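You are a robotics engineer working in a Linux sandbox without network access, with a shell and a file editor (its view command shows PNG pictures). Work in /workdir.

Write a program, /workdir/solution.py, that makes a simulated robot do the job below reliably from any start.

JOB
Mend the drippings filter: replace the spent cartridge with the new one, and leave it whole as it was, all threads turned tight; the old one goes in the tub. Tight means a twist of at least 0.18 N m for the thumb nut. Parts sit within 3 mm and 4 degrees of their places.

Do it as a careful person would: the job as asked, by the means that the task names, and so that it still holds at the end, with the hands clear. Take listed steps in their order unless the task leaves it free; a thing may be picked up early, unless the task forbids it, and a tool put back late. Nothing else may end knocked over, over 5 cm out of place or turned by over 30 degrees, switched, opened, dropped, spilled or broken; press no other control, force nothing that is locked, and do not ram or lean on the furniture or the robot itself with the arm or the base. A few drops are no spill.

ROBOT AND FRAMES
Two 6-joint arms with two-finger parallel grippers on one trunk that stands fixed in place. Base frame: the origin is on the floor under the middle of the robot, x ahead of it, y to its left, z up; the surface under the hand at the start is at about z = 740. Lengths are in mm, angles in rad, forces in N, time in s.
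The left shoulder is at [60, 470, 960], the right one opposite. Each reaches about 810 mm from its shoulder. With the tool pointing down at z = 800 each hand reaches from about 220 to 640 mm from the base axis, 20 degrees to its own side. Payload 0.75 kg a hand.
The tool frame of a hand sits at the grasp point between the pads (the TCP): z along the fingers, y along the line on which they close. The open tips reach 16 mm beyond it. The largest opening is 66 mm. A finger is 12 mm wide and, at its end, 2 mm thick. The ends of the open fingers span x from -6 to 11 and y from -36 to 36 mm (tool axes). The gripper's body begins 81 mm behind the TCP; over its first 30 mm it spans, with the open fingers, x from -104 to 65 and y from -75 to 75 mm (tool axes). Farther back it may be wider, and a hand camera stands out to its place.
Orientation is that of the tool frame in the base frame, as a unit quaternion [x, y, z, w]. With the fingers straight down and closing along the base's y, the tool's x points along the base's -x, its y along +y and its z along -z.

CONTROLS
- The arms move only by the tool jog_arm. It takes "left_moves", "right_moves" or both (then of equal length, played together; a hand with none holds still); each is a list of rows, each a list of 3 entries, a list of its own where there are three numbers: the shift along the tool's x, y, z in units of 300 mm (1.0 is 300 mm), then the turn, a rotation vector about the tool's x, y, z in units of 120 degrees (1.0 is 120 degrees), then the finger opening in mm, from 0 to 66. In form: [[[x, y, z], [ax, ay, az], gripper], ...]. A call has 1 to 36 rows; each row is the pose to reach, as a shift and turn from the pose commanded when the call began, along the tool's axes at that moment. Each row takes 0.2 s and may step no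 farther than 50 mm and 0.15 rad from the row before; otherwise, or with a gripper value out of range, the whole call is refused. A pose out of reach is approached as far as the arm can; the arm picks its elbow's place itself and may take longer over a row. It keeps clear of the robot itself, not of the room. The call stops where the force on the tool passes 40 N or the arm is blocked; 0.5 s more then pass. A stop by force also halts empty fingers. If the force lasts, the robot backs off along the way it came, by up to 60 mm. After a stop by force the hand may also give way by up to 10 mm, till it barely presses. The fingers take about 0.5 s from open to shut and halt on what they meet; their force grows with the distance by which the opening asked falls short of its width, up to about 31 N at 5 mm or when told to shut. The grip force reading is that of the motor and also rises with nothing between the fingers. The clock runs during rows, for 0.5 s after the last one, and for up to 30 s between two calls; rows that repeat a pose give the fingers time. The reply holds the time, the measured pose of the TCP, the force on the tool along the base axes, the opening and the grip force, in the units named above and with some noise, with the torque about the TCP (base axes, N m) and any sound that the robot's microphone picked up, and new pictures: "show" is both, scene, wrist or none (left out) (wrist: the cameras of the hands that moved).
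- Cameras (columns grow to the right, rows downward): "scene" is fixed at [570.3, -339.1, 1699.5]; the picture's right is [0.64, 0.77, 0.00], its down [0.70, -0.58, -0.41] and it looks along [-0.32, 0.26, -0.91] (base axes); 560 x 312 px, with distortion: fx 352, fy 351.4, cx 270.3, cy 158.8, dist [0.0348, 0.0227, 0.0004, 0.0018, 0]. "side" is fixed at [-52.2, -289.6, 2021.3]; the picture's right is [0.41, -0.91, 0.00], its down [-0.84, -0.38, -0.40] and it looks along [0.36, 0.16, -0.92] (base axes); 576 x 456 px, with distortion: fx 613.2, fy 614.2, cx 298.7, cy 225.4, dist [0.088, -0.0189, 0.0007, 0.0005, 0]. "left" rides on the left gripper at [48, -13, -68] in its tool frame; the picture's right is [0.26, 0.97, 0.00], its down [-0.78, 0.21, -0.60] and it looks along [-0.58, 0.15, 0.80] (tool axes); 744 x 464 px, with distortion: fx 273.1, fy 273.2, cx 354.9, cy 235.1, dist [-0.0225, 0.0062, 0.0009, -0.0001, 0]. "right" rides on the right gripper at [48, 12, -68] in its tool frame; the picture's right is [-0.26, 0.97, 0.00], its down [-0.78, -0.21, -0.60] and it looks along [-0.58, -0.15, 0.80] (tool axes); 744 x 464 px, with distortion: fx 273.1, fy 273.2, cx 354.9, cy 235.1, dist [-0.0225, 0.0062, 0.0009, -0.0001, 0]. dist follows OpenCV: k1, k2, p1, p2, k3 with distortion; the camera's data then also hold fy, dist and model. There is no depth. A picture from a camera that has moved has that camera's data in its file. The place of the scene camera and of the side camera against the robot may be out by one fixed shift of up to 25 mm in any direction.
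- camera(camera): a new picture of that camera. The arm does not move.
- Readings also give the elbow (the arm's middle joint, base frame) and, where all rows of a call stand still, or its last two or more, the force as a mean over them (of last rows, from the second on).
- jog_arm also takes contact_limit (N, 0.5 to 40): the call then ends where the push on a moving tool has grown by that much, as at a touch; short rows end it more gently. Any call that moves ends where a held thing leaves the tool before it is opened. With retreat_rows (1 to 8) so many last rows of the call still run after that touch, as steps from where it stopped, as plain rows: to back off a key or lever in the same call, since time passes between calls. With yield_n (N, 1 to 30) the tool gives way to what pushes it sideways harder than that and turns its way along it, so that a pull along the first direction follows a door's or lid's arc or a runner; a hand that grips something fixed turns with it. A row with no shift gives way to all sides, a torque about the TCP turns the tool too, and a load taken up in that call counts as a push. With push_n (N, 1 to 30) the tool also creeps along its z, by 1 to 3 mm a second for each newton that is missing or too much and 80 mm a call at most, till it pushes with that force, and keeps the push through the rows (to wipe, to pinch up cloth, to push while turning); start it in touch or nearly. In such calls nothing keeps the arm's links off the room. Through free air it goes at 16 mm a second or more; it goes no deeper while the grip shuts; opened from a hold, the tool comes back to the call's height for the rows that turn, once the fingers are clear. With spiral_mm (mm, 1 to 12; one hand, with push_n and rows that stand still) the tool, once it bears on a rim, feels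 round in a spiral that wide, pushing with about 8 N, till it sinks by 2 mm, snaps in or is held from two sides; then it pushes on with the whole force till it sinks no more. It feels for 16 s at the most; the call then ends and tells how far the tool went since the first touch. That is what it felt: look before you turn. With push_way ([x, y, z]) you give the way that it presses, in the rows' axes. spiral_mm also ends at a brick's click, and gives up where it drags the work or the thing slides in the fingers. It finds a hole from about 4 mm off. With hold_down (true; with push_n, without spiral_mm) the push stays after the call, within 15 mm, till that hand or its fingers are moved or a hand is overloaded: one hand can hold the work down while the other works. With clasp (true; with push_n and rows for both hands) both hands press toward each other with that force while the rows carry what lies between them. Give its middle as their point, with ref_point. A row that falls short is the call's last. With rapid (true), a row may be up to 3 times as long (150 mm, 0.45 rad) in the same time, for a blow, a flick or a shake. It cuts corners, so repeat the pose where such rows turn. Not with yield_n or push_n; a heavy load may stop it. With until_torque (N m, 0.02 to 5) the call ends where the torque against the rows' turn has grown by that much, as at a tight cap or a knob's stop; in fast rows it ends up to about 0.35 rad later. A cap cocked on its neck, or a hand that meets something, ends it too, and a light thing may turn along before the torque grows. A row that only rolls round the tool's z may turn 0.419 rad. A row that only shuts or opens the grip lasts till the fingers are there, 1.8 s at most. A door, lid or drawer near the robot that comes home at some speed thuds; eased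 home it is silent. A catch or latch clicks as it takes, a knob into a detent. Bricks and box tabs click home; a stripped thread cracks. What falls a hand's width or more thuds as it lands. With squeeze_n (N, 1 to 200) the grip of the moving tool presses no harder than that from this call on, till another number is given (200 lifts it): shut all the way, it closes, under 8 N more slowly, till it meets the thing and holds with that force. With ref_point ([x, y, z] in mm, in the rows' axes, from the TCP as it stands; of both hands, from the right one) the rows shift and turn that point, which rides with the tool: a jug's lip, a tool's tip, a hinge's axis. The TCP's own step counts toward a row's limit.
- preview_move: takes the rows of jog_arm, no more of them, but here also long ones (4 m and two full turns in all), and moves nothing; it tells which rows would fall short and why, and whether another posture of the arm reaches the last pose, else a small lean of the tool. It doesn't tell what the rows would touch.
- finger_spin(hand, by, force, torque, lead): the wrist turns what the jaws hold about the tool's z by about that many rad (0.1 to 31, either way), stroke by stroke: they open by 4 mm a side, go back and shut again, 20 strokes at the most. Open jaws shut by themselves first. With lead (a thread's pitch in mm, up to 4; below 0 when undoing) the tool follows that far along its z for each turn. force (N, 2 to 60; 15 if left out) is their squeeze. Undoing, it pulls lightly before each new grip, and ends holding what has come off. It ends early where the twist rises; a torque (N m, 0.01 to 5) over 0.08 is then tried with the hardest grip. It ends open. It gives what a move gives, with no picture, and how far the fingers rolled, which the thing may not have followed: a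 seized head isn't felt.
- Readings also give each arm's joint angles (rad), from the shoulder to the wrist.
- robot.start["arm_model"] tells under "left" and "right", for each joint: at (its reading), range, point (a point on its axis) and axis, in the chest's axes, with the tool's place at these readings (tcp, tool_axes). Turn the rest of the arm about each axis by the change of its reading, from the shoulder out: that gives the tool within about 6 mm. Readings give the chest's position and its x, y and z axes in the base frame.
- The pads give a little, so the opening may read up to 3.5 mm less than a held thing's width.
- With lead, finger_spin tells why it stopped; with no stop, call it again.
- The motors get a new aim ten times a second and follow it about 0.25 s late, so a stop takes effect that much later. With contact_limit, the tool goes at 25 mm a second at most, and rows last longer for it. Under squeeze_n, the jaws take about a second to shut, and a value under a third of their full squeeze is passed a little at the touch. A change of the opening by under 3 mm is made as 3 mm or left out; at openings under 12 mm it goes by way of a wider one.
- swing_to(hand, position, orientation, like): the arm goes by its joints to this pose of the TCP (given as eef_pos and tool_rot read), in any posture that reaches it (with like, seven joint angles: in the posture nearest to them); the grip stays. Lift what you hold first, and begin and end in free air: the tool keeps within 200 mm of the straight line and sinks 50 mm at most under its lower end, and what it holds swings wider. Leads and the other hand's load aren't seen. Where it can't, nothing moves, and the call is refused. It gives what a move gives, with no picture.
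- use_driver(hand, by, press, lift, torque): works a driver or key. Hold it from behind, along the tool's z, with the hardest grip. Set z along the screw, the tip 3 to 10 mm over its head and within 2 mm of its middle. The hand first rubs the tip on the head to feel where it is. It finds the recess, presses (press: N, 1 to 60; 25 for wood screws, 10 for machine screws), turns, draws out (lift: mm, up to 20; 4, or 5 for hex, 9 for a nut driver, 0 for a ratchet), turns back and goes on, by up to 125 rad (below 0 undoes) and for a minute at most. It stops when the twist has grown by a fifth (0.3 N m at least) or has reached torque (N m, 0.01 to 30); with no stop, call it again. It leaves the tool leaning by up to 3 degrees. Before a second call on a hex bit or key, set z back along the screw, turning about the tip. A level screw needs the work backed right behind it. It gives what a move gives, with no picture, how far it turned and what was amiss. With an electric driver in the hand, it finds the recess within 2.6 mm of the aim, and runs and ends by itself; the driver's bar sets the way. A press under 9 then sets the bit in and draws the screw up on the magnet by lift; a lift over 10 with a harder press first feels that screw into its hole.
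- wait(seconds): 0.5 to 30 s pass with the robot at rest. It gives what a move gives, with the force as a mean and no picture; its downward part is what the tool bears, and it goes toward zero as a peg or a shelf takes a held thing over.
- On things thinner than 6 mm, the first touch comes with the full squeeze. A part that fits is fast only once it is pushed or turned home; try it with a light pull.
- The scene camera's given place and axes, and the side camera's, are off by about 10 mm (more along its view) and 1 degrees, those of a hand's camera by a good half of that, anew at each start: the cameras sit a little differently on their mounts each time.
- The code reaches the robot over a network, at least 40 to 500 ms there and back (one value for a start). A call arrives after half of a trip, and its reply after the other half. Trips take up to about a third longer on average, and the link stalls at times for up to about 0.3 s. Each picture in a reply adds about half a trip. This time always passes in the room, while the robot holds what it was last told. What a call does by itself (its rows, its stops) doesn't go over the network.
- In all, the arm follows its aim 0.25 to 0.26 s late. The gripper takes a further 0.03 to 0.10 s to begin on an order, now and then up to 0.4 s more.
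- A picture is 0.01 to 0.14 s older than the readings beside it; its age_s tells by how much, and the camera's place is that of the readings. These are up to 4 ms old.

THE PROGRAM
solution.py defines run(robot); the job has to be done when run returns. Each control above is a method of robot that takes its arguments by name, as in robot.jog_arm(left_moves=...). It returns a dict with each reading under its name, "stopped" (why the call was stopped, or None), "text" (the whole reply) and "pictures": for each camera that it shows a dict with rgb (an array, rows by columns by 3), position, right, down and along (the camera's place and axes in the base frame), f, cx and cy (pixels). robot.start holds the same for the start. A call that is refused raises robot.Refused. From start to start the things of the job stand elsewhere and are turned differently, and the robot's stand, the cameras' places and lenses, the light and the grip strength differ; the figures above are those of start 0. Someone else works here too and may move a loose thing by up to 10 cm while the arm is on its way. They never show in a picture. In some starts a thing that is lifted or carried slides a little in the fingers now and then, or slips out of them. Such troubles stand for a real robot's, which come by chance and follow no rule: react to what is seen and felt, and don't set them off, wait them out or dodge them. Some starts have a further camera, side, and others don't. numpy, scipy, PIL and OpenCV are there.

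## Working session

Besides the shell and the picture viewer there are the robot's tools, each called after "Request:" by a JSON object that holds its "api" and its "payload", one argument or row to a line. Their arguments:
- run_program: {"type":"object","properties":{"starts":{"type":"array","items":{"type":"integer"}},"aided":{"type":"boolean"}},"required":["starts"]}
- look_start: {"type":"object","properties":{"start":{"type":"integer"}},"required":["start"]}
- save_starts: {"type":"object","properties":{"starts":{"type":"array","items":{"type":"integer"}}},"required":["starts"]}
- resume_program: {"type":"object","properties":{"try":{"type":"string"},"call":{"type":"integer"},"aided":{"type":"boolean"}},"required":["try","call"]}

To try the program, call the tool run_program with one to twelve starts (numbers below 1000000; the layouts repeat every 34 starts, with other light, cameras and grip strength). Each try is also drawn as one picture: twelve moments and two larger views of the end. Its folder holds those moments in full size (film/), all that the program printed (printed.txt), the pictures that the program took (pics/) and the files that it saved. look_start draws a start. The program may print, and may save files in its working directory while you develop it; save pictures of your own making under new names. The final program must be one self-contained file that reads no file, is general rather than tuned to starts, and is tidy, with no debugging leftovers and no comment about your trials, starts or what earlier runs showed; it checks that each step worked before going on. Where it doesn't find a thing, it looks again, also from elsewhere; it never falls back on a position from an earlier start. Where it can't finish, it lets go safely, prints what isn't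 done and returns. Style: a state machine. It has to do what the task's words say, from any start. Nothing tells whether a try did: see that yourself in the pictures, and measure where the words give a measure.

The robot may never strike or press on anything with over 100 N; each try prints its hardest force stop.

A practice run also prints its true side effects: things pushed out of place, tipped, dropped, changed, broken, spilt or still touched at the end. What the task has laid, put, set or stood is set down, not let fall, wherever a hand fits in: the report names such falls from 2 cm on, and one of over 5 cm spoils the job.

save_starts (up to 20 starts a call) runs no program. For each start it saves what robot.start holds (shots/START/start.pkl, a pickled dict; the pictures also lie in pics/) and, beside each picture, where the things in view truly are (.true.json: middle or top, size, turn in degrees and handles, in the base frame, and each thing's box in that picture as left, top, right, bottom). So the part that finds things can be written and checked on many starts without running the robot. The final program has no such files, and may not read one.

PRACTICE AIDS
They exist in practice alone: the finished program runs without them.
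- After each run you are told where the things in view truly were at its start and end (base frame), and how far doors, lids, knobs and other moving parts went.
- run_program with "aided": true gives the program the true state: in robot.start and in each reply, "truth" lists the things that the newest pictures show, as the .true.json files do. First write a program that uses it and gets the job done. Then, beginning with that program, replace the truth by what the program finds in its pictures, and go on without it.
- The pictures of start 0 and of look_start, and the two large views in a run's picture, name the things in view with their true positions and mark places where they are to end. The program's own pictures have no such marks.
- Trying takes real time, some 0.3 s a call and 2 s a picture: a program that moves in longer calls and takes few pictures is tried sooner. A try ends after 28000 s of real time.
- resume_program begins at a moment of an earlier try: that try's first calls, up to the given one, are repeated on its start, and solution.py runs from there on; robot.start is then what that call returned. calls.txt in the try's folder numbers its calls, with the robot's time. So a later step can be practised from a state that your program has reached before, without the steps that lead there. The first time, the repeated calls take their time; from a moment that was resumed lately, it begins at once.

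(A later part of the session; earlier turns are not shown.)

```bash
cd /workdir && cat src/30_parts.py src/40_world.py
```

```text
# ------------------------------------------------------------------ the filter's parts

@dataclass(frozen=True, eq=False)
class Part:
    """A part of the filter. Its own heights count from its foot; seat and entry from the crock's step."""
    name: str
    shape: Shape
    radius: float
    height: float
    seat: float         # where its foot is when it is in place
    entry: float        # where its foot is when it meets what guides it there
    band: float         # the height at which the pads take it
    pad: tuple          # where that point of its axis then lies, in the left tool's frame
    width: float        # the fingers' gap when they hold it
    opening: float
    leans: tuple = (0, 15, 30)
    yaws: tuple = (0, -35, 35, -70, 70)

    @property
    def on_rod(self):
        return self.entry == ROD_TIP

    def grasp(self, foot, R, side):
        """The tool's frame that holds the part when its foot is at a point."""
        return Frame(foot + self.band * UP - R @ (np.array(self.pad) * [1, side, 1]), R)


STEP_HEIGHT, ROD_TIP, NUT_TRAVEL = 88.0, 64.0, 6.2
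CROCK = Shape(((63, -8.2), (50.9, -8.2), (48.6, 0)), (), ((0, 62, -88, -8.2), (0, 48.5, -8, 0), (0, 27.6, 0, 5.5)))
SEAL = Shape(((28.1, 5.1), (28.1, 0.2)))
CARTRIDGE = Shape(((26, 34), (26, 0.3), (26, 31), (3.8, 34)), ((26, 3, 31),), ((0, 25.5, 0, 34),))

LID = Part("filter lid",
           Shape(((58, 9.5), (13.7, 39.5), (14.7, 28.4)), ((14.3, 29, 39),),
                 ((0, 14, 29, 39), (0, 57.8, 8, 9.5), (0, 35, 8, 14))),
           58.5, 40, 97, 105, 34, (3, 0, 4), 28.8, 56)
BASKET = Part("strainer basket",
              Shape(((58.4, 28.5), (47.7, 28.5), (43.5, 3), (7, 25.7), (6.8, 3)), ((7, 3.5, 25.5),),
                    ((47.7, 58.3, 25.5, 28.5), (0, 7, 3, 25.7), (45, 48, 0.5, 25.5), (0, 45, 0.5, 3))),
              58.5, 28.5, 76.5, 102, 18, (3, 0, 6.5), 13.0, 38)
SLEEVE = Part("hopper sleeve",
              Shape(((54.3, 110), (52.5, 110), (54.6, 0.5), (52.5, 0.2)), ((54.3, 5, 105),), ((52.5, 54.3, 0, 110),)),
              54.5, 110, -8.2, 0, 102, (3, -53.3, 0), 3.2, 32, (0,), (0, 30, 60, 90))
NUT = Part("thumb nut",
           Shape(((14.1, 14.5), (13.8, 5.8), (3.2, 15.2)), ((14, 6, 14),), ((0, 13.6, 5.8, 14.5),)),
           14.5, 15, 52, ROD_TIP, 10, (3, 0, 6.5), 26.2, 42, (0,))
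DISC = Part("clamp disc",
            Shape(((28.2, 3.1), (28.3, 0.1), (11, 12), (11, 3.2)), ((11, 3.5, 11.5),), ((0, 27.8, 0, 3), (0, 10.8, 3, 12))),
            28.5, 12, 40, ROD_TIP, 8, (3, 0, 11.5), 21.6, 42, (0,))
SPENT = Part("spent cartridge", CARTRIDGE, 26.5, 34, 6, ROD_TIP, 22, (3, 0, 5), 51.2, 66)
NEW = Part("new cartridge", CARTRIDGE, 26.5, 34, 6, ROD_TIP, 22, (3, 0, 5), 51.2, 66)

WHOLE = (LID.shape.raised(LID.seat) + Shape(((63, -8.2), (55, -7.7)), (), ((0, 54.3, -8, 105),)) + CROCK.bulk())
TUB_RADIUS, TUB_FLOOR, TUB_HEIGHT = 88.0, 4.0, 40.0
LEAFLET_HALF, LEAFLET_BACK, LEAFLET_HEIGHT = 210.0, 135.0, 265.0


# ------------------------------------------------------------------ finding things

def find_whole_filter(view):
    """The closed filter, by its blue lid; the place is that of the crock's step."""
    blue = ((view.tint() > 0.45) & (view.hidden == 0)).astype(np.uint8)
    _, _, stats, middles = cv2.connectedComponentsWithStats(blue)
    for k in 1 + np.argsort(-stats[1:, cv2.CC_STAT_AREA])[:3]:
        guess = view.on_level(middles[k], TABLE_ABOUT + STEP_HEIGHT + LID.entry)[0] - 8 * UP
        if stats[k, cv2.CC_STAT_AREA] > 150 and np.linalg.norm(guess - view.frame.p) < 600:
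            step = locate(LID.shape, Axis(guess, UP), view, (40, 30), 6, tries=6).place.raised(-LID.seat)
            fit = refine(WHOLE, step, [view], step, 10, 5, reaches=(9, 6, 4, 3, 2, 1.5))
            if fit.share > 0.6 and fit.count > 80:
                return fit.place
    return None


def find_tub(views, table, others=()):
    """The middle of the yellow tub's floor: upright lines through it are yellow at both ends in every view."""
    ends = np.array([level_grid(table + TUB_FLOOR), level_grid(table + TUB_HEIGHT)])
    votes = np.zeros(ends.shape[1:3])
    for view in views:
        yellow, seen = view.sample(view.tint(), view.project(ends)) < -0.6, view.covers(ends, 900)
        for shape, place in others:
            seen &= ~shape.covers(place, ends.reshape(-1, 3), view.frame.p, 2.0).reshape(seen.shape)
        near = (550 / np.linalg.norm(ends[1] - view.frame.p, axis=2)) ** 2
        votes += near * ((yellow & seen).all(0) * 1.0 - (~yellow & seen).any(0))
    votes = np.clip(votes, -1, 1).astype(np.float32)
    cells = np.mgrid[-104:105:CELL, -104:105:CELL].transpose(1, 2, 0)
    best, middle = 0.4, None
    for yaw in np.radians(np.arange(0, 90, 6)):
        out = np.abs(cells @ turn(UP * yaw)[:2, :2]).max(2)
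        inside, around = out < 60, (out > 64) & (out < 80)
        kernel = (2 * inside / inside.sum() - around / around.sum()) / 3
        score = cv2.filter2D(votes, -1, kernel.astype(np.float32), borderType=cv2.BORDER_CONSTANT)
        if score.max() > best:
            best, middle = score.max(), ends[0].reshape(-1, 3)[score.argmax()]
    return middle


def find_leaflet(views, table):
    """The frame at the middle of the leaning leaflet's foot, with x pointing behind it."""
    corners = np.array([(0, -LEAFLET_HALF, 1), (0, LEAFLET_HALF, 1), (LEAFLET_BACK, LEAFLET_HALF, LEAFLET_HEIGHT),
                        (LEAFLET_BACK, -LEAFLET_HALF, LEAFLET_HEIGHT)])
    sides = np.roll(corners, -1, 0) - corners
    outline = np.vstack([corners + sides * (k + 0.5) / 12 for k in range(12)])
    tangents = np.tile(unit(sides), (12, 1))

    def best_of(middle, spans, steps, blur):
        x, y, yaws = (m + np.arange(-span, span + 1e-6, step) for m, span, step in zip(middle, spans, steps))
        feet = np.array([(a, b, table) for a in x for b in y])
        scores = np.zeros((len(yaws), len(feet)))
        for row, R in zip(scores, turn(np.outer(np.radians(yaws), UP))):
            for view in views:
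                pixels, normals = view.normals(feet[:, None] + outline @ R.T, tangents @ R.T)
                row += (view.edge_score(pixels, normals, blur) * view.shows(pixels)).mean(1) / len(views)
        row, column = np.unravel_index(scores.argmax(), scores.shape)
        return (*feet[column, :2], yaws[row]), scores.max()

    rough, _ = best_of((580, 0, 0), (180, 252, 36), (10, 14, 3), 3)
    (x, y, yaw), score = best_of(rough, (9, 12, 2), (3, 4, 1), 1.5)
    return Frame(np.array([x, y, table]), turn(UP * math.radians(yaw))) if score > 0.15 else None


def find_bare_table(views, table):
    """A map of where some view shows a good patch of plain, light surface."""
    grid = level_grid(table)
    bare, near, patch = np.zeros(grid.shape[:2], np.uint8), np.ones((3, 3)), disc_of(36)
    for view in views:
        top = view.sample(cv2.GaussianBlur(view.tone, (0, 0), 1.0), view.project(grid))
        rough = (cv2.dilate(top, near) - cv2.erode(top, near)).max(2)
        plain = view.covers(grid) & (rough < 0.055) & (top.mean(2) > 0.65)
        bare |= cv2.morphologyEx(plain.astype(np.uint8), cv2.MORPH_OPEN, patch)
    return bare


def disc_of(radius):
    size = 2 * round(radius / CELL) + 1
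    return cv2.getStructuringElement(cv2.MORPH_ELLIPSE, (size, size))


def fit_joint_errors(arms, sightings):
    """Sets the arms' reading errors so that all sightings show one upright filter; gives its place."""
    def misses(values):
        errors, step = dict(zip(arms, values[3:].reshape(-1, 6))), values[:3]
        out = [values[3:] / math.radians(1.3), [(step[2] - STEP_HEIGHT - TABLE_ABOUT) / 3]]
        for arm, q, seen in sightings:
            place = arm.true_tool(q, errors[arm]) @ seen
            loose = 0.6 + np.linalg.norm(seen.at(LID.seat)) / 200
            out.append(np.r_[(place.at(LID.seat) - LID.seat * UP - step) / loose, place.a[:2] / math.radians(0.3)])
        return np.concatenate(out)

    arm, q, seen = sightings[0]
    start = np.concatenate([(arm.true_tool(q, arm.errors) @ seen).p] + [arm.errors for arm in arms])
    values = least_squares(misses, start, loss="soft_l1", x_scale=[1] * 3 + [0.01] * (len(start) - 3)).x
    for arm, errors in zip(arms, values[3:].reshape(-1, 6)):
        arm.errors = errors
    return Axis(values[:3], UP)


TABLE_ABOUT = 740.0


# ------------------------------------------------------------------ the work place, and ways through it

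class Where(Enum):
    FILTER = auto()
    TABLE = auto()
    TUB = auto()
    HAND = auto()
    LOST = auto()


@dataclass
class Move:
    """One carry of a part: by which arm, how the tool is turned at both ends, and where to."""
    part: Part
    arm: Arm
    lean: float
    pick_yaw: float
    to: Where
    foot: np.ndarray
    put_yaw: float


HOVER = 42.0


def hand_points(opening):
    """Points on the hull of the fingers, the camera, the gripper's body and the wrist, in the tool's frame."""
    fingers = [(x, side * (opening / 2 + y), z) for side in (-1, 1) for x, y, z in
               ((-4, 3, 16), (10, 3, 16), (-14, 16, -15), (16, 16, -15), (-26, 25, -45), (26, 25, -45))]
    body = [(x, y, -81) for x in np.linspace(-104, 65, 6) for y in np.linspace(-75, 75, 5)]
    back = [(x, y, -150) for x in (-104, -20, 65) for y in (-75, 0, 75)]
    wrist = [(x, y, -200) for x in (-45, 45) for y in (-45, 45)]
    return np.array(fingers + [(68, -35, -55), (68, 35, -55)] + body + back + wrist, float)


def foot_points(part, place):
    u, v = across(place.a)
    angle = np.linspace(0, 2 * np.pi, 12, endpoint=False)[:, None]
    return np.vstack([place.p + radius * (np.cos(angle) * u + np.sin(angle) * v)
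                      for radius in (part.radius, part.radius / 2)] + [place.p])


class World:
    """What is known of the table and the things on it."""

    def __init__(self):
        self.table = TABLE_ABOUT
        self.filter = self.tub = self.leaflet = self.bare = None
        self.where = {part: Where.FILTER for part in (SPENT, DISC, NUT, SLEEVE, BASKET, LID)} | {NEW: Where.LOST}
        self.places = {}

    def parts(self, where):
        return [part for part in self.where if self.where[part] is where]

    def place(self, part):
        return self.filter.raised(part.seat) if self.where[part] is Where.FILTER else self.places[part]

    def top(self, without=None):
        """The filter's height over the crock's step."""
        return max([ROD_TIP] + [part.seat + part.height for part in self.parts(Where.FILTER) if part is not without])

    def filter_shape(self, also=()):
        """The filter as it stands. Of the parts that have play on the rod, only those named show edges."""
        mounted = self.parts(Where.FILTER)
        shape = CROCK + SEAL
        for part in mounted:
            raised = part.shape.raised(part.seat)
            shape += raised if part in also or not part.on_rod else raised.bulk()
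        return shape

    def hiding(self, without=None):
        """Shapes and places of all that can hide a part."""
        things = [(part.shape, self.place(part)) for part in self.parts(Where.FILTER) + self.parts(Where.TABLE)
                  if part is not without]
        return things + [(CROCK, self.filter)]

    def room(self, points, ignore=()):
        """How far points are from everything on the table, but for the things to ignore."""
        posts = [(self.places[part].p, part.radius, part.height) for part in self.parts(Where.TABLE) if part not in ignore]
        if Where.FILTER not in ignore:
            posts += [(self.filter.p, 64, 0), (self.filter.p, 20, ROD_TIP)]
            posts += [(self.filter.p, part.radius, part.seat + part.height) for part in self.parts(Where.FILTER)]
        if self.tub is not None and Where.TUB not in ignore:
            posts.append((self.tub, TUB_RADIUS, TUB_HEIGHT - TUB_FLOOR))
        x, y, z = np.moveaxis(points, -1, 0)
        room = np.full(x.shape, 200.0)
        for foot, radius, height in posts:
            room = np.minimum(room, np.maximum(np.hypot(x - foot[0], y - foot[1]) - radius, z - foot[2] - height))
        if self.leaflet is not None:
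            x, y, z = np.moveaxis((points - self.leaflet.p) @ self.leaflet.R, -1, 0)
            before = (z * LEAFLET_BACK - x * LEAFLET_HEIGHT) / math.hypot(LEAFLET_BACK, LEAFLET_HEIGHT)
            room = np.minimum(room, np.max([before, np.abs(y) - LEAFLET_HALF, z - LEAFLET_HEIGHT], 0) - 8)
        return room

    def route(self, arm, goal, load):
        """Frames from the tool to a goal: the straight way, raised where the hand or its load needs room."""
        frames = [arm.tool] + between(arm.tool, goal, 25, 8)
        hull = np.vstack([hand_points(arm.gap), load])
        lifts = np.arange(0, 330, 8.0)
        need = []
        for frame in frames:
            points = frame.p + hull @ frame.R.T + lifts[:, None, None] * UP
            room = np.minimum(self.room(points), points[..., 2] - self.table).min(1)
            need.append(lifts[np.argmax(np.minimum(room, 20))])
        along = np.linalg.norm([(frame.p - goal.p)[:2] for frame in frames], axis=1)
        raised = np.max(np.array(need) - 1.2 * np.maximum(np.abs(along - along[:, None]) - 26, 0), 1)
        return [arm.eased(frame.shifted(lift * UP)) for frame, lift in zip(frames, raised)] + [goal]

    # choosing arm, lean, turn and parking spot

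    def site(self, part, arm, lean, where, feet):
        """For each place of a part's foot: the cost of the best grasp there, and that grasp's yaw."""
        lift = self.top(part) - part.seat + 4 if where is Where.FILTER else 0
        if where is Where.FILTER and part.on_rod:
            lift = ROD_TIP - part.seat + 3
        hull, costs, yaws = hand_points(part.opening), [], []
        for offset in part.yaws:
            yaws.append(arm.azimuth(feet) + arm.side * offset)
            tool = part.grasp(feet, pointing(yaws[-1], lean), arm.side)
            cost = np.maximum(arm.chain.strain(tool), arm.chain.strain(tool.shifted(lift * UP))) + (offset / 70) ** 2
            near = np.isfinite(cost)
            points = tool.p[near, None] + hull @ tool.R[near].transpose(0, 2, 1)
            room = self.room(points, (part, where)).min(1)
            cost[near] += np.where(room < 4, np.inf, beyond(35 - room, 10))
            costs.append(cost + (lean / 25) ** 2)
        best = np.argmin(costs, 0), np.arange(len(feet))
        return np.array(costs)[best], np.array(yaws)[best]

    def spots(self, part):
        """Places on the table where a part could stand, and what speaks against each."""
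        grid = level_grid(self.table)
        patch = disc_of(part.radius + 15).astype(np.float32)
        clutter = cv2.filter2D(1.0 - self.bare.astype(np.float32), -1, patch / patch.sum())
        feet, clutter = grid[::4, ::4].reshape(-1, 3), clutter[::4, ::4].ravel()
        around = foot_points(part, Axis(np.zeros(3), UP))
        room = np.min([self.room(feet[:, None] + around - 60 * UP * (k == 0), (part,)).min(1) for k in (0,)], 0)
        cost = 25 * clutter + beyond(45 - room, 12) + np.linalg.norm(feet - self.filter.p, axis=1) / 400
        wanted = [self.places[other].p for other in (NEW, SPENT) if other is not part and self.where[other] is Where.TABLE]
        for foot in wanted + [self.tub] * (self.where[SPENT] is not Where.TUB):
            apart = np.linalg.norm((feet - foot)[:, :2], axis=1) - part.radius
            cost += beyond((160 if part.height > 60 else 80) - apart, 12)
        usable = (room > 15) & (clutter < 0.3) & (feet[:, 0] > 240 + part.radius / 2) & (np.abs(feet[:, 1]) < 500 - part.radius)
        return feet[usable], cost[usable]

    def plan(self, part, arms, to, busy):
        """The best next move of a part: straight to where it is to go, or else onto the table on the way there."""
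        source = self.where[part]
        last = Where.FILTER if to is Where.TABLE else to
        end = self.tub if last is Where.TUB else self.filter.at(part.seat)
        feet, against = self.spots(part)
        holds = [(arm, lean) for arm in arms for lean in part.leans]
        picks = [self.site(part, *hold, source, self.place(part).p[None]) for hold in holds]
        stops = [self.site(part, *hold, Where.TABLE, feet) for hold in holds]
        ends = [self.site(part, *hold, last, end[None]) for hold in holds]
        onward = np.min([stop[0] + final[0] for stop, final in zip(stops, ends)], 0)
        options = []
        for (arm, lean), (first, yaw), stop, final in zip(holds, picks, stops, ends):
            first = first[0] + 0.5 * (arm is not busy)
            if to is not Where.TABLE:
                options.append((first + final[0][0], Move(part, arm, lean, yaw[0], to, end, final[1][0])))
            if len(feet):
                total = first + stop[0] + against + onward + RELAY_COST
                k = total.argmin()
                options.append((total[k], Move(part, arm, lean, yaw[0], Where.TABLE, feet[k], stop[1][k])))
        cost, move = min(options, key=lambda option: option[0], default=(np.inf, None))
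        return move if np.isfinite(cost) else None


RELAY_COST = 5.0
```

```bash
cd /workdir && cat src/90_dev.py ex.py tplan.py lg.sh; cat dev.py | head -80
```

```text
# ---- dev wrapper
import pickle, time, sys, types, base64, zlib, traceback
class Spy:
    def __init__(s, robot):
        s.robot = robot; s.start = robot.start; s.log = []; s.txt = []; s.job = None; s.snaps = {}; s.fits = []
    def say(s, *a): s.txt.append(' '.join(str(np.round(x, 2)) if isinstance(x, (np.ndarray, float)) else str(x) for x in a))
    def __getattr__(s, name):
        def call(**kw):
            r = getattr(s.robot, name)(**kw)
            h = kw.get('hand') or ('left' if 'left_moves' in kw else 'right' if 'right_moves' in kw else None)
            arms = {a.name: (a.errors.copy(), a.mount.p, a.mount.R, a.friction.copy(), a.opening, a.aim.copy(), kw) for a in s.job.arms} if s.job else {}
            s.log.append((name, h, {**r, 'pictures': r.get('pictures') or {}}, arms))
            if h and s.job:
                s.job.link.state.update(r)
                a = [a for a in s.job.arms if a.name == h][0]; T = a.tool
                s.say(len(s.log), h[0], ' '.join(str(len(v)) if 'moves' in k else f'{k}={v}' for k, v in kw.items()), 't', r['time_s'], np.round(T.p, 1), np.round(np.degrees(T.R[:2, 2]), 1), 'F', np.round(r[h + '_wrist_force']).astype(int), 'Tz', r[h + '_ft_torque'][2], 'gap', r[h + '_finger_gap'], r['stopped'] or '', ' '.join(l for l in r['text'].split('\n') if not l.startswith(('left_', 'right_', 'chest', 'time', 'left joints', 'right joints'))))
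            return r
        return call
    def truth(s, *names):
        for r in s.log[::-1]:
            if r[2]['pictures']:
                for t in r[2].get('truth', []):
                    if 'centre' in t and any(n in t['name'] for n in names): s.say('    truth', t['name'], t['centre'], 'yaw', t.get('yaw'), 'tilt', t.get('tilt'), t.get('foot_top_z'))
                return
    def dump(s):
        pickle.dump((s.log, s.start['arm_model']), open('log2.pkl', 'wb')); pickle.dump(s.snaps, open('snaps.pkl', 'wb')); pickle.dump(s.fits, open('fits.pkl', 'wb'))
        open('log.txt', 'w').write('\n'.join(s.txt) + '\n')
LID=Shape(((58,1.5),(13.7,31.5),(14.7,20.4)),((14.3,21,31),),((0,14,21,31),(0,57.8,0,1.5),(0,35,0,6)))
WHOLE=LID+Shape(((63,-113.5),(55,-112.7)),(),((0,54.3,-113,0),(0,62,-193,-114)))
def blue_spots(view, z):
    rgb = cv2.GaussianBlur(view.rgb.astype(np.float32), (0, 0), 1.5) + 6
    blue = np.log(rgb[..., 2] / rgb[..., 0]); blue -= np.median(blue[rgb.sum(2) > np.median(rgb.sum(2))])
    count, labels, stats, middles = cv2.connectedComponentsWithStats(((blue > 0.45) & (view.hidden == 0)).astype(np.uint8))
    return [view.on_level(middles[k], z)[0] for k in np.argsort(-stats[:, 4]) if k and stats[k, 4] > 150][:3]
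def find_filter(view):
    best = Fit(None, 0, 0)
    for p in blue_spots(view, 933):
        if np.linalg.norm(p - view.frame.p) < 600:
            f = locate(LID, Axis(p, UP), view, (40, 30), 6, tries=6); f = refine(WHOLE, f.place, [view], f.place, 10, 5, reaches=(9, 6, 4, 3, 2, 1.5))
            if f.count > 60 and f.share > best.share: best = f
            if best.share > 0.6: break
    return best
def run(robot):
    g = Spy(robot); J = types.SimpleNamespace(link=Link(g)); J.arms = [Arm(J.link, h) for h in ('left', 'right')]; g.job = J
    try:
        rest = {a: Frame(np.array([240, a.side * 380, 1090.]), pointing(-a.side * 15)) for a in J.arms}
        for a in J.arms: a.go(rest[a])
        for a in J.arms:
            a.go(Frame(np.array([270, a.side * 290, 1090.]), pointing(-a.side * 25)))
            shots = []
            for o in (44, 66):
                a.grip(o); shots.append((a.picture(), a.gap))
            a.mount, q = find_mount(NOMINAL_MOUNT[a.name], shots[::-1]); g.say('mount', a.mount.p, q)
            a.go(Frame(np.array([290, a.side * 200, 1110.]), pointing(-a.side * 45, 25)))
            f = find_filter(a.look()); g.say('lid0', f.share, f.count, f.place.p if f.place else None); g.truth('lid')
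            if f.share > 0.5:
                here = Axis(f.place.p, UP)
                for dy, lean, far in ((35, 15, 200), (0, 0, 160), (-35, 15, 200)):
                    while a.chain.stretch(G := a.facing(here.at(10), a.azimuth(here.p) + dy, lean, far)) > 588 and far < 400:
                        far += 10; lean = min(lean + 3, 25); dy *= 0.9
                    if far >= 400: continue
                    a.go(G); f = find_filter(a.look()); g.say('lid', far, f.share, f.count, f.place.p if f.place else None)
                    if f.share > 0.6: here = Axis(f.place.p, UP)
            a.go(rest[a])
    finally: g.dump()
exec(''.join(open(f).read() for f in('src/10_vision.py','src/20_arm.py','src/30_parts.py','src/40_world.py')))
import pickle,glob,json,sys,time
np.set_printoptions(suppress=True,precision=0)
def truth(s):
    T={}
    for f in glob.glob(f'shots/{s%34}/pics/*.true.json'):
        for t in json.load(open(f))['things']:
            if 'centre' in t: T[t['name']]=t
    return T
LEAF={0:(560,0,14),2:(503,-70,3),4:(620,50,10),6:(607,140,-19),10:(654,-114,15),14:(500,95,-18),17:(573,-62,-5),22:(673,148,4),26:(584,-14,1),29:(596,92,18),30:(683,144,-4),32:(627,-38,21),18:(550,51,-8),25:(555,-41,-9),27:(566,-83,0)}
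TUB={1:(467,-313),6:(525,-317),21:(480,-280)}
STEPS=[(p,Where.TABLE) for p in(LID,BASKET,SLEEVE,NUT,DISC)]+[(SPENT,Where.TUB)]+[(p,Where.FILTER) for p in(NEW,DISC,NUT,SLEEVE,BASKET,LID)]
class FA(Arm):
    tool=None; gap=50
for s in map(int,sys.argv[1:]) if len(sys.argv)>1 else range(34):
    T=truth(s); st=pickle.load(open(f'shots/{s}/start.pkl','rb')); l=type('L',(),{})(); l.state=st; arms=[FA(l,h) for h in('left','right')]
    w=World(); f=np.array(T['filter lid']['centre'][:2]); w.filter=Axis(np.r_[f,828.],UP); c=np.array(T['new cartridge']['centre'][:2]); w.places[NEW]=Axis(np.r_[c,740.],UP); w.where[NEW]=Where.TABLE
    w.tub=np.r_[T['tub']['centre'][:2] if 'tub' in T else TUB[s],744.]; x,y,yaw=LEAF.get(s,(max(f[0]+130,c[0]+75,520),0,0)); w.leaflet=Frame(np.array([x,y,740.]),turn(UP*math.radians(yaw)))
    g=level_grid(740); w.bare=((g[...,0]>235)&(g[...,1]<520)).astype(np.uint8); busy=None; out=[]; t=time.time(); worst=[999,0,9,0]
    for a in arms: a.tool=a.rest
    def trav(a,goal,load,tag):
        path=w.route(a,goal,load); fr=[]
        for p in path: fr+=between(fr[-1] if fr else a.tool,p,10,3)
        hull=np.vstack([hand_points(a.gap),load]); q=a.joints_for(a.tool,a.q)
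        for p in fr:
            q=a.joints_for(p,q); r=w.room(p.p+hull@p.R.T).min()
            if r<worst[0]: worst[0]=r; worst[3]=tag
            worst[1]=max(worst[1],a.chain.stretch(p)); worst[2]=min(worst[2],q[4])
        a.tool=goal
    for part,to in STEPS:
        for k in range(3):
            m=w.plan(part,arms,to,busy)
            if not m: out.append(part.name+' FAIL'); break
            a=m.arm
            if busy and busy is not a: trav(busy,busy.rest,np.zeros((0,3)),'rest')
            busy=a; src=w.where[part]; G=part.grasp(w.place(part).p,pointing(m.pick_yaw,m.lean),a.side); a.gap=part.opening; trav(a,a.eased(G.shifted(HOVER*UP)),np.zeros((0,3)),'to '+part.name)
            held=G.inverse()@w.place(part); lift=w.top(part)-part.seat+10 if src is Where.FILTER else 30; w.where[part]=Where.HAND; a.tool=a.eased(G.shifted(lift*UP)); a.gap=part.width
            P=part.grasp(m.foot,pointing(m.put_yaw,m.lean),a.side); up=w.top()-part.seat+15 if m.to is Where.FILTER else 55 if m.to is Where.TUB else 25
            trav(a,a.eased(P.shifted(up*UP)),foot_points(part,held),'with '+part.name); w.where[part]=m.to; w.places[part]=Axis(m.foot,UP); a.tool=a.eased(P.shifted(HOVER*UP))
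            out.append('%s:%s%d%s'%(part.name.split()[0][:3] if part in(NEW,SPENT) else part.name.split()[1][:3],a.name[0].upper(),m.lean,'(%d,%d)'%tuple(m.foot[:2]) if m.to is Where.TABLE else ''))
            if m.to is to: break
    print(s,*out,'| room %.0f %s str %.0f pitch %.2f %.0fs'%(worst[0],worst[3],worst[1],worst[2],time.time()-t))
#!/bin/bash
cat /workdir/runs/$1*/log.txt | sed 's/left_moves/n/; s/right_moves/n/' | grep -v -E "truth (new|hopper|strainer|filter lid|red)" | cut -c1-${2:-330}
import pickle, glob, json, sys
exec(open('/workdir/src/10_vision.py').read())
np.set_printoptions(suppress=True,linewidth=170,precision=2)
from mont import mont
def nominal(h):
    s = 1 if h=='right' else -1
    R=np.array([[-s*0.2565,0.9665,0],[-0.7755,-s*0.2058,-0.597],[-0.577,-s*0.1531,0.8022]])
    return Frame(np.array([47.7,s*12.5,-67.8]), turn(turn_of(R.T)))
def readframe(r,h): return Frame(np.array(r[h+'_eef_pos'],float), Rotation.from_quat(r[h+'_tool_rot']).as_matrix())
def hidefingers(view,tool,gap):
    for s in(-1,1):
        for b in FINGER_BODIES: view.hide(finger_points(b,gap,s)@tool.R.T+tool.p)
def draw(view,items,scale=2,crop=None,gamma=0.7):
    im=np.clip(255*(view.rgb[:,:,::-1]/255.)**gamma,0,255).astype(np.uint8)
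    im=cv2.resize(im,None,fx=scale,fy=scale,interpolation=cv2.INTER_CUBIC)
    for it in items:
        shape,place=it[:2]
        P,_=shape.outline(place,view,it[2] if len(it)>2 else ())
        u=view.project(P); u=u[view.shows(u)]
        for x,y in (u+0.5)*scale-0.5: cv2.circle(im,(int(round(x*4)),int(round(y*4))),3,(0,255,0),-1,cv2.LINE_AA,2)
    if crop is not None:
        c=(view.project(crop[0])*scale).astype(int); r=crop[1]*scale
        im=cv2.copyMakeBorder(im,2000,2000,2000,2000,cv2.BORDER_CONSTANT)[c[1]+2000-r:c[1]+2000+r,c[0]+2000-r:c[0]+2000+r]
    return im
def load(run):
    log,X=pickle.load(open(f'/workdir/runs/{run}/log.pkl','rb'))
    return log,{h:Frame(*x) for h,x in X.items()}
def handviews(run):
    log,X=load(run); out=[]
    for i,(tag,r,cmd) in enumerate(log):
        if tag in('pic left','pic right'):
            h=tag[4:]
            if h not in X: continue
            T=readframe(r,h); v=View(r['pictures'][h],T@X[h]); hidefingers(v,T,r[h+'_finger_gap'])
            v.h=h; v.r=r; v.T=T; v.X=X[h]; v.i=i+1; v.cmd=Frame(*cmd[h]); out.append(v)
    return out
def rzmap(pairs,solid,rs,zs,blur=0):
    """edge score over (r,z) for (view,place) pairs"""
    acc=np.zeros((len(zs),len(rs))); cnt=acc.copy()
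    ang=np.linspace(0,2*np.pi,48,endpoint=False); 
    for view,pl in pairs:
        u,v=across(pl.a); rad=np.cos(ang)[:,None]*u+np.sin(ang)[:,None]*v; tan=np.cos(ang)[:,None]*v-np.sin(ang)[:,None]*u
        P=pl.p+zs[:,None,None,None]*pl.a+rs[None,:,None,None]*rad
        pix,n=view.normals(P,np.broadcast_to(tan,P.shape))
        ok=view.shows(pix)&~solid.covers(pl,P.reshape(-1,3),view.frame.p,-0.3).reshape(P.shape[:-1])
        g=np.sqrt(((view.sample(view.tone,pix+0.5*n)-view.sample(view.tone,pix-0.5*n))**2).mean(-1))
        acc+=(np.sqrt(g)*ok).sum(-1); cnt+=ok.sum(-1)
    return acc/np.maximum(cnt,0.05*cnt.max())
def showmap(M,rs,zs,px=8):
    k=px*(rs[1]-rs[0]); im=cv2.applyColorMap((255*np.clip((M-np.percentile(M,5))/(M.max()-np.percentile(M,5)),0,1)).astype(np.uint8)[::-1],cv2.COLORMAP_INFERNO)
    im=cv2.resize(im,None,fx=k,fy=k,interpolation=cv2.INTER_CUBIC)
    for r in range(0,80,10):
        x=int((r-rs[0])*px+k/2); cv2.line(im,(x,0),(x,8),(0,255,0)); cv2.putText(im,str(r),(x,20),0,0.4,(0,255,0))
    for z in range(-200,200,10):
        y=int((zs[-1]-z)*px+k/2); cv2.line(im,(0,y),(8,y),(0,255,0)); cv2.putText(im,str(z),(10,y+4),0,0.4,(0,255,0))
    return im
def shape_ba(shape,pairs,free,iters=6,reach=2,others=None):
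    """free: list of (edge index, 0 for r or 1 for z); walls keep their numbers"""
    places=[p for _,p in pairs]
    for it in range(iters):
        n=len(free); H=np.eye(n)*0.01; b=np.zeros(n); keep=[]; shares=np.zeros((len(shape.edges),2))
        for k,(view,_) in enumerate(pairs):
            pl=places[k]; P,Tn=shape.outline(pl,view,others[k] if others else ()); pix,nr=view.normals(P,Tn); s=view.shows(pix); P,pix,nr,Tn=P[s],pix[s],nr[s],Tn[s]
            z=(P-pl.p)@pl.a; rad=P-pl.p-z[:,None]*pl.a; r=np.linalg.norm(rad,axis=1); rad/=r[:,None]
            ids=[(abs(r-e[0])<1e-3)&(abs(z-e[1])<1e-3)&(abs(Tn@pl.a)<0.5) for e in shape.edges]
            off,sl=view.find_edges(pix,nr,reach); w=sl**2/(sl**2+EDGE_SLOPE**2)*(view.edge_score(pix+nr*off[:,None],nr,0.8)>0.08)/(1+(off/0.7)**2)**2
            for j,m in enumerate(ids): shares[j]+=(w[m].sum(),m.sum())
            u,v=across(pl.a); mv=list(np.eye(3))+[np.cross(u,P-pl.p),np.cross(v,P-pl.p)]+[ids[e][:,None]*(pl.a if c else rad) for e,c in free]
            J=np.array([((view.project(P+1e-3*m)-pix)*nr).sum(1)*1e3 for m in mv]).T
            N=J.T@(J*w[:,None]); g=J.T@(w*off); N[:5,:5]+=np.diag([.01,.01,.01,100,100])
            Ai=np.linalg.inv(N[:5,:5]); H+=N[5:,5:]-N[5:,:5]@Ai@N[:5,5:]; b+=g[5:]-N[5:,:5]@Ai@g[:5]; keep.append((Ai,N[:5,5:],g[:5],u,v))
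        d=np.clip(np.linalg.solve(H,b),-1,1); E=[list(e) for e in shape.edges]
        for (e,c),x in zip(free,d): E[e][c]+=x
        shape=Shape(tuple(tuple(e) for e in E),shape.walls,shape.solids)
        for k,(Ai,B,g,u,v) in enumerate(keep):
            s=Ai@(g-B@d); places[k]=Axis(places[k].p+s[:3],turn(s[3]*u+s[4]*v)@places[k].a)
    print('edges',[(round(float(r),2),round(float(z),2),'%.2f/%d'%(a/max(b,1),b)) for (r,z),(a,b) in zip(shape.edges,shares)])
    return shape,places
exec(open('/workdir/src/20_arm.py').read())
class _L: pass
```

```bash
cd /workdir && ls runs tmp; sed -n 80,200p dev.py; cat mont.py; ls runs/021*/ runs/020*/ | head -60
```

```text
runs:
003_start0
004_start0
005_start0
005_start12
005_start16
005_start20
005_start5
005_start7
006_start0
006_start16
007_start0
008_start0
009_start0
010_start0
011_start0
012_start0
013_start0
014_start0
015_start0
016_start0
017_start0
018_start0
019_start0
020_start0
020_start1
020_start12
020_start26
020_start33
020_start5
021_start1
021_start22
021_start29
022_start0
022_start10
022_start14
022_start17
022_start2
022_start22
022_start26
022_start29
022_start30
022_start32
022_start4
022_start6

tmp:
20_arm0.py
20_arm_old.py
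30_devlink_old.py
D.pkl
R.pkl
V.pkl
a.png
b.png
c.png
m.png
sight.pkl
t.py
t10.py
t11.py
t2.py
t3.py
t4.py
t5.py
t6.py
t7.py
t8.py
t9.py
class _L: pass
def views2(run):
    log,model=pickle.load(open(f'/workdir/runs/{run}/log2.pkl','rb')); out=[]
    for i,(name,h,st,arms) in enumerate(log):
        for cam,pic in (st.get('pictures') or {}).items():
            if cam not in('left','right'): continue
            l=_L(); l.state=dict(st,arm_model=model); a=Arm(l,cam); a.mount0=a.mount; a.errors=arms[cam][0]; a.mount=Frame(*arms[cam][1:3])
            T=a.tool; v=View(pic,T@a.mount); hidefingers(v,T,a.gap); v.T=T; v.h=cam; v.i=i+1; v.r=st; v.X=a.mount; v.arm=a; v.q=a.q; v.pic=pic; out.append(v)
    return out
import sys, cv2, numpy as np
def mont(imgs, cols, out, w=None, labels=None):
    ims=[]
    for i,im in enumerate(imgs):
        if isinstance(im,str): im=cv2.imread(im)
        if w: im=cv2.resize(im,(w,int(im.shape[0]*w/im.shape[1])),interpolation=cv2.INTER_AREA if w<im.shape[1] else cv2.INTER_CUBIC)
        im=im.copy()
        if labels: cv2.putText(im,str(labels[i]),(4,16),0,0.55,(0,255,255),2)
        ims.append(im)
    H=max(i.shape[0] for i in ims); W=max(i.shape[1] for i in ims)
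    rows=(len(ims)+cols-1)//cols
    M=np.zeros((rows*H,cols*W,3),np.uint8)
    for i,im in enumerate(ims):
        M[i//cols*H:i//cols*H+im.shape[0], i%cols*W:i%cols*W+im.shape[1]]=im
    cv2.imwrite(out,M)
if __name__=='__main__':
    import os
    out,cols,w=sys.argv[1],int(sys.argv[2]),int(sys.argv[3])
    mont(sys.argv[4:],cols,out,w or None,[os.path.basename(f)[:-4] for f in sys.argv[4:]])
runs/020_start0/:
calls.txt
end.pkl
film
film.png
log.txt
log2.pkl
pics
printed.txt
solution.py

runs/020_start1/:
calls.txt
end.pkl
film
film.png
log.txt
log2.pkl
pics
printed.txt
solution.py

runs/020_start12/:
calls.txt
end.pkl
film
film.png
log.txt
log2.pkl
pics
printed.txt
solution.py

runs/020_start26/:
calls.txt
end.pkl
film
film.png
log.txt
log2.pkl
pics
printed.txt
solution.py

runs/020_start33/:
calls.txt
end.pkl
film
film.png
log.txt
log2.pkl
pics
printed.txt
solution.py

runs/020_start5/:
calls.txt
end.pkl
film
film.png
```

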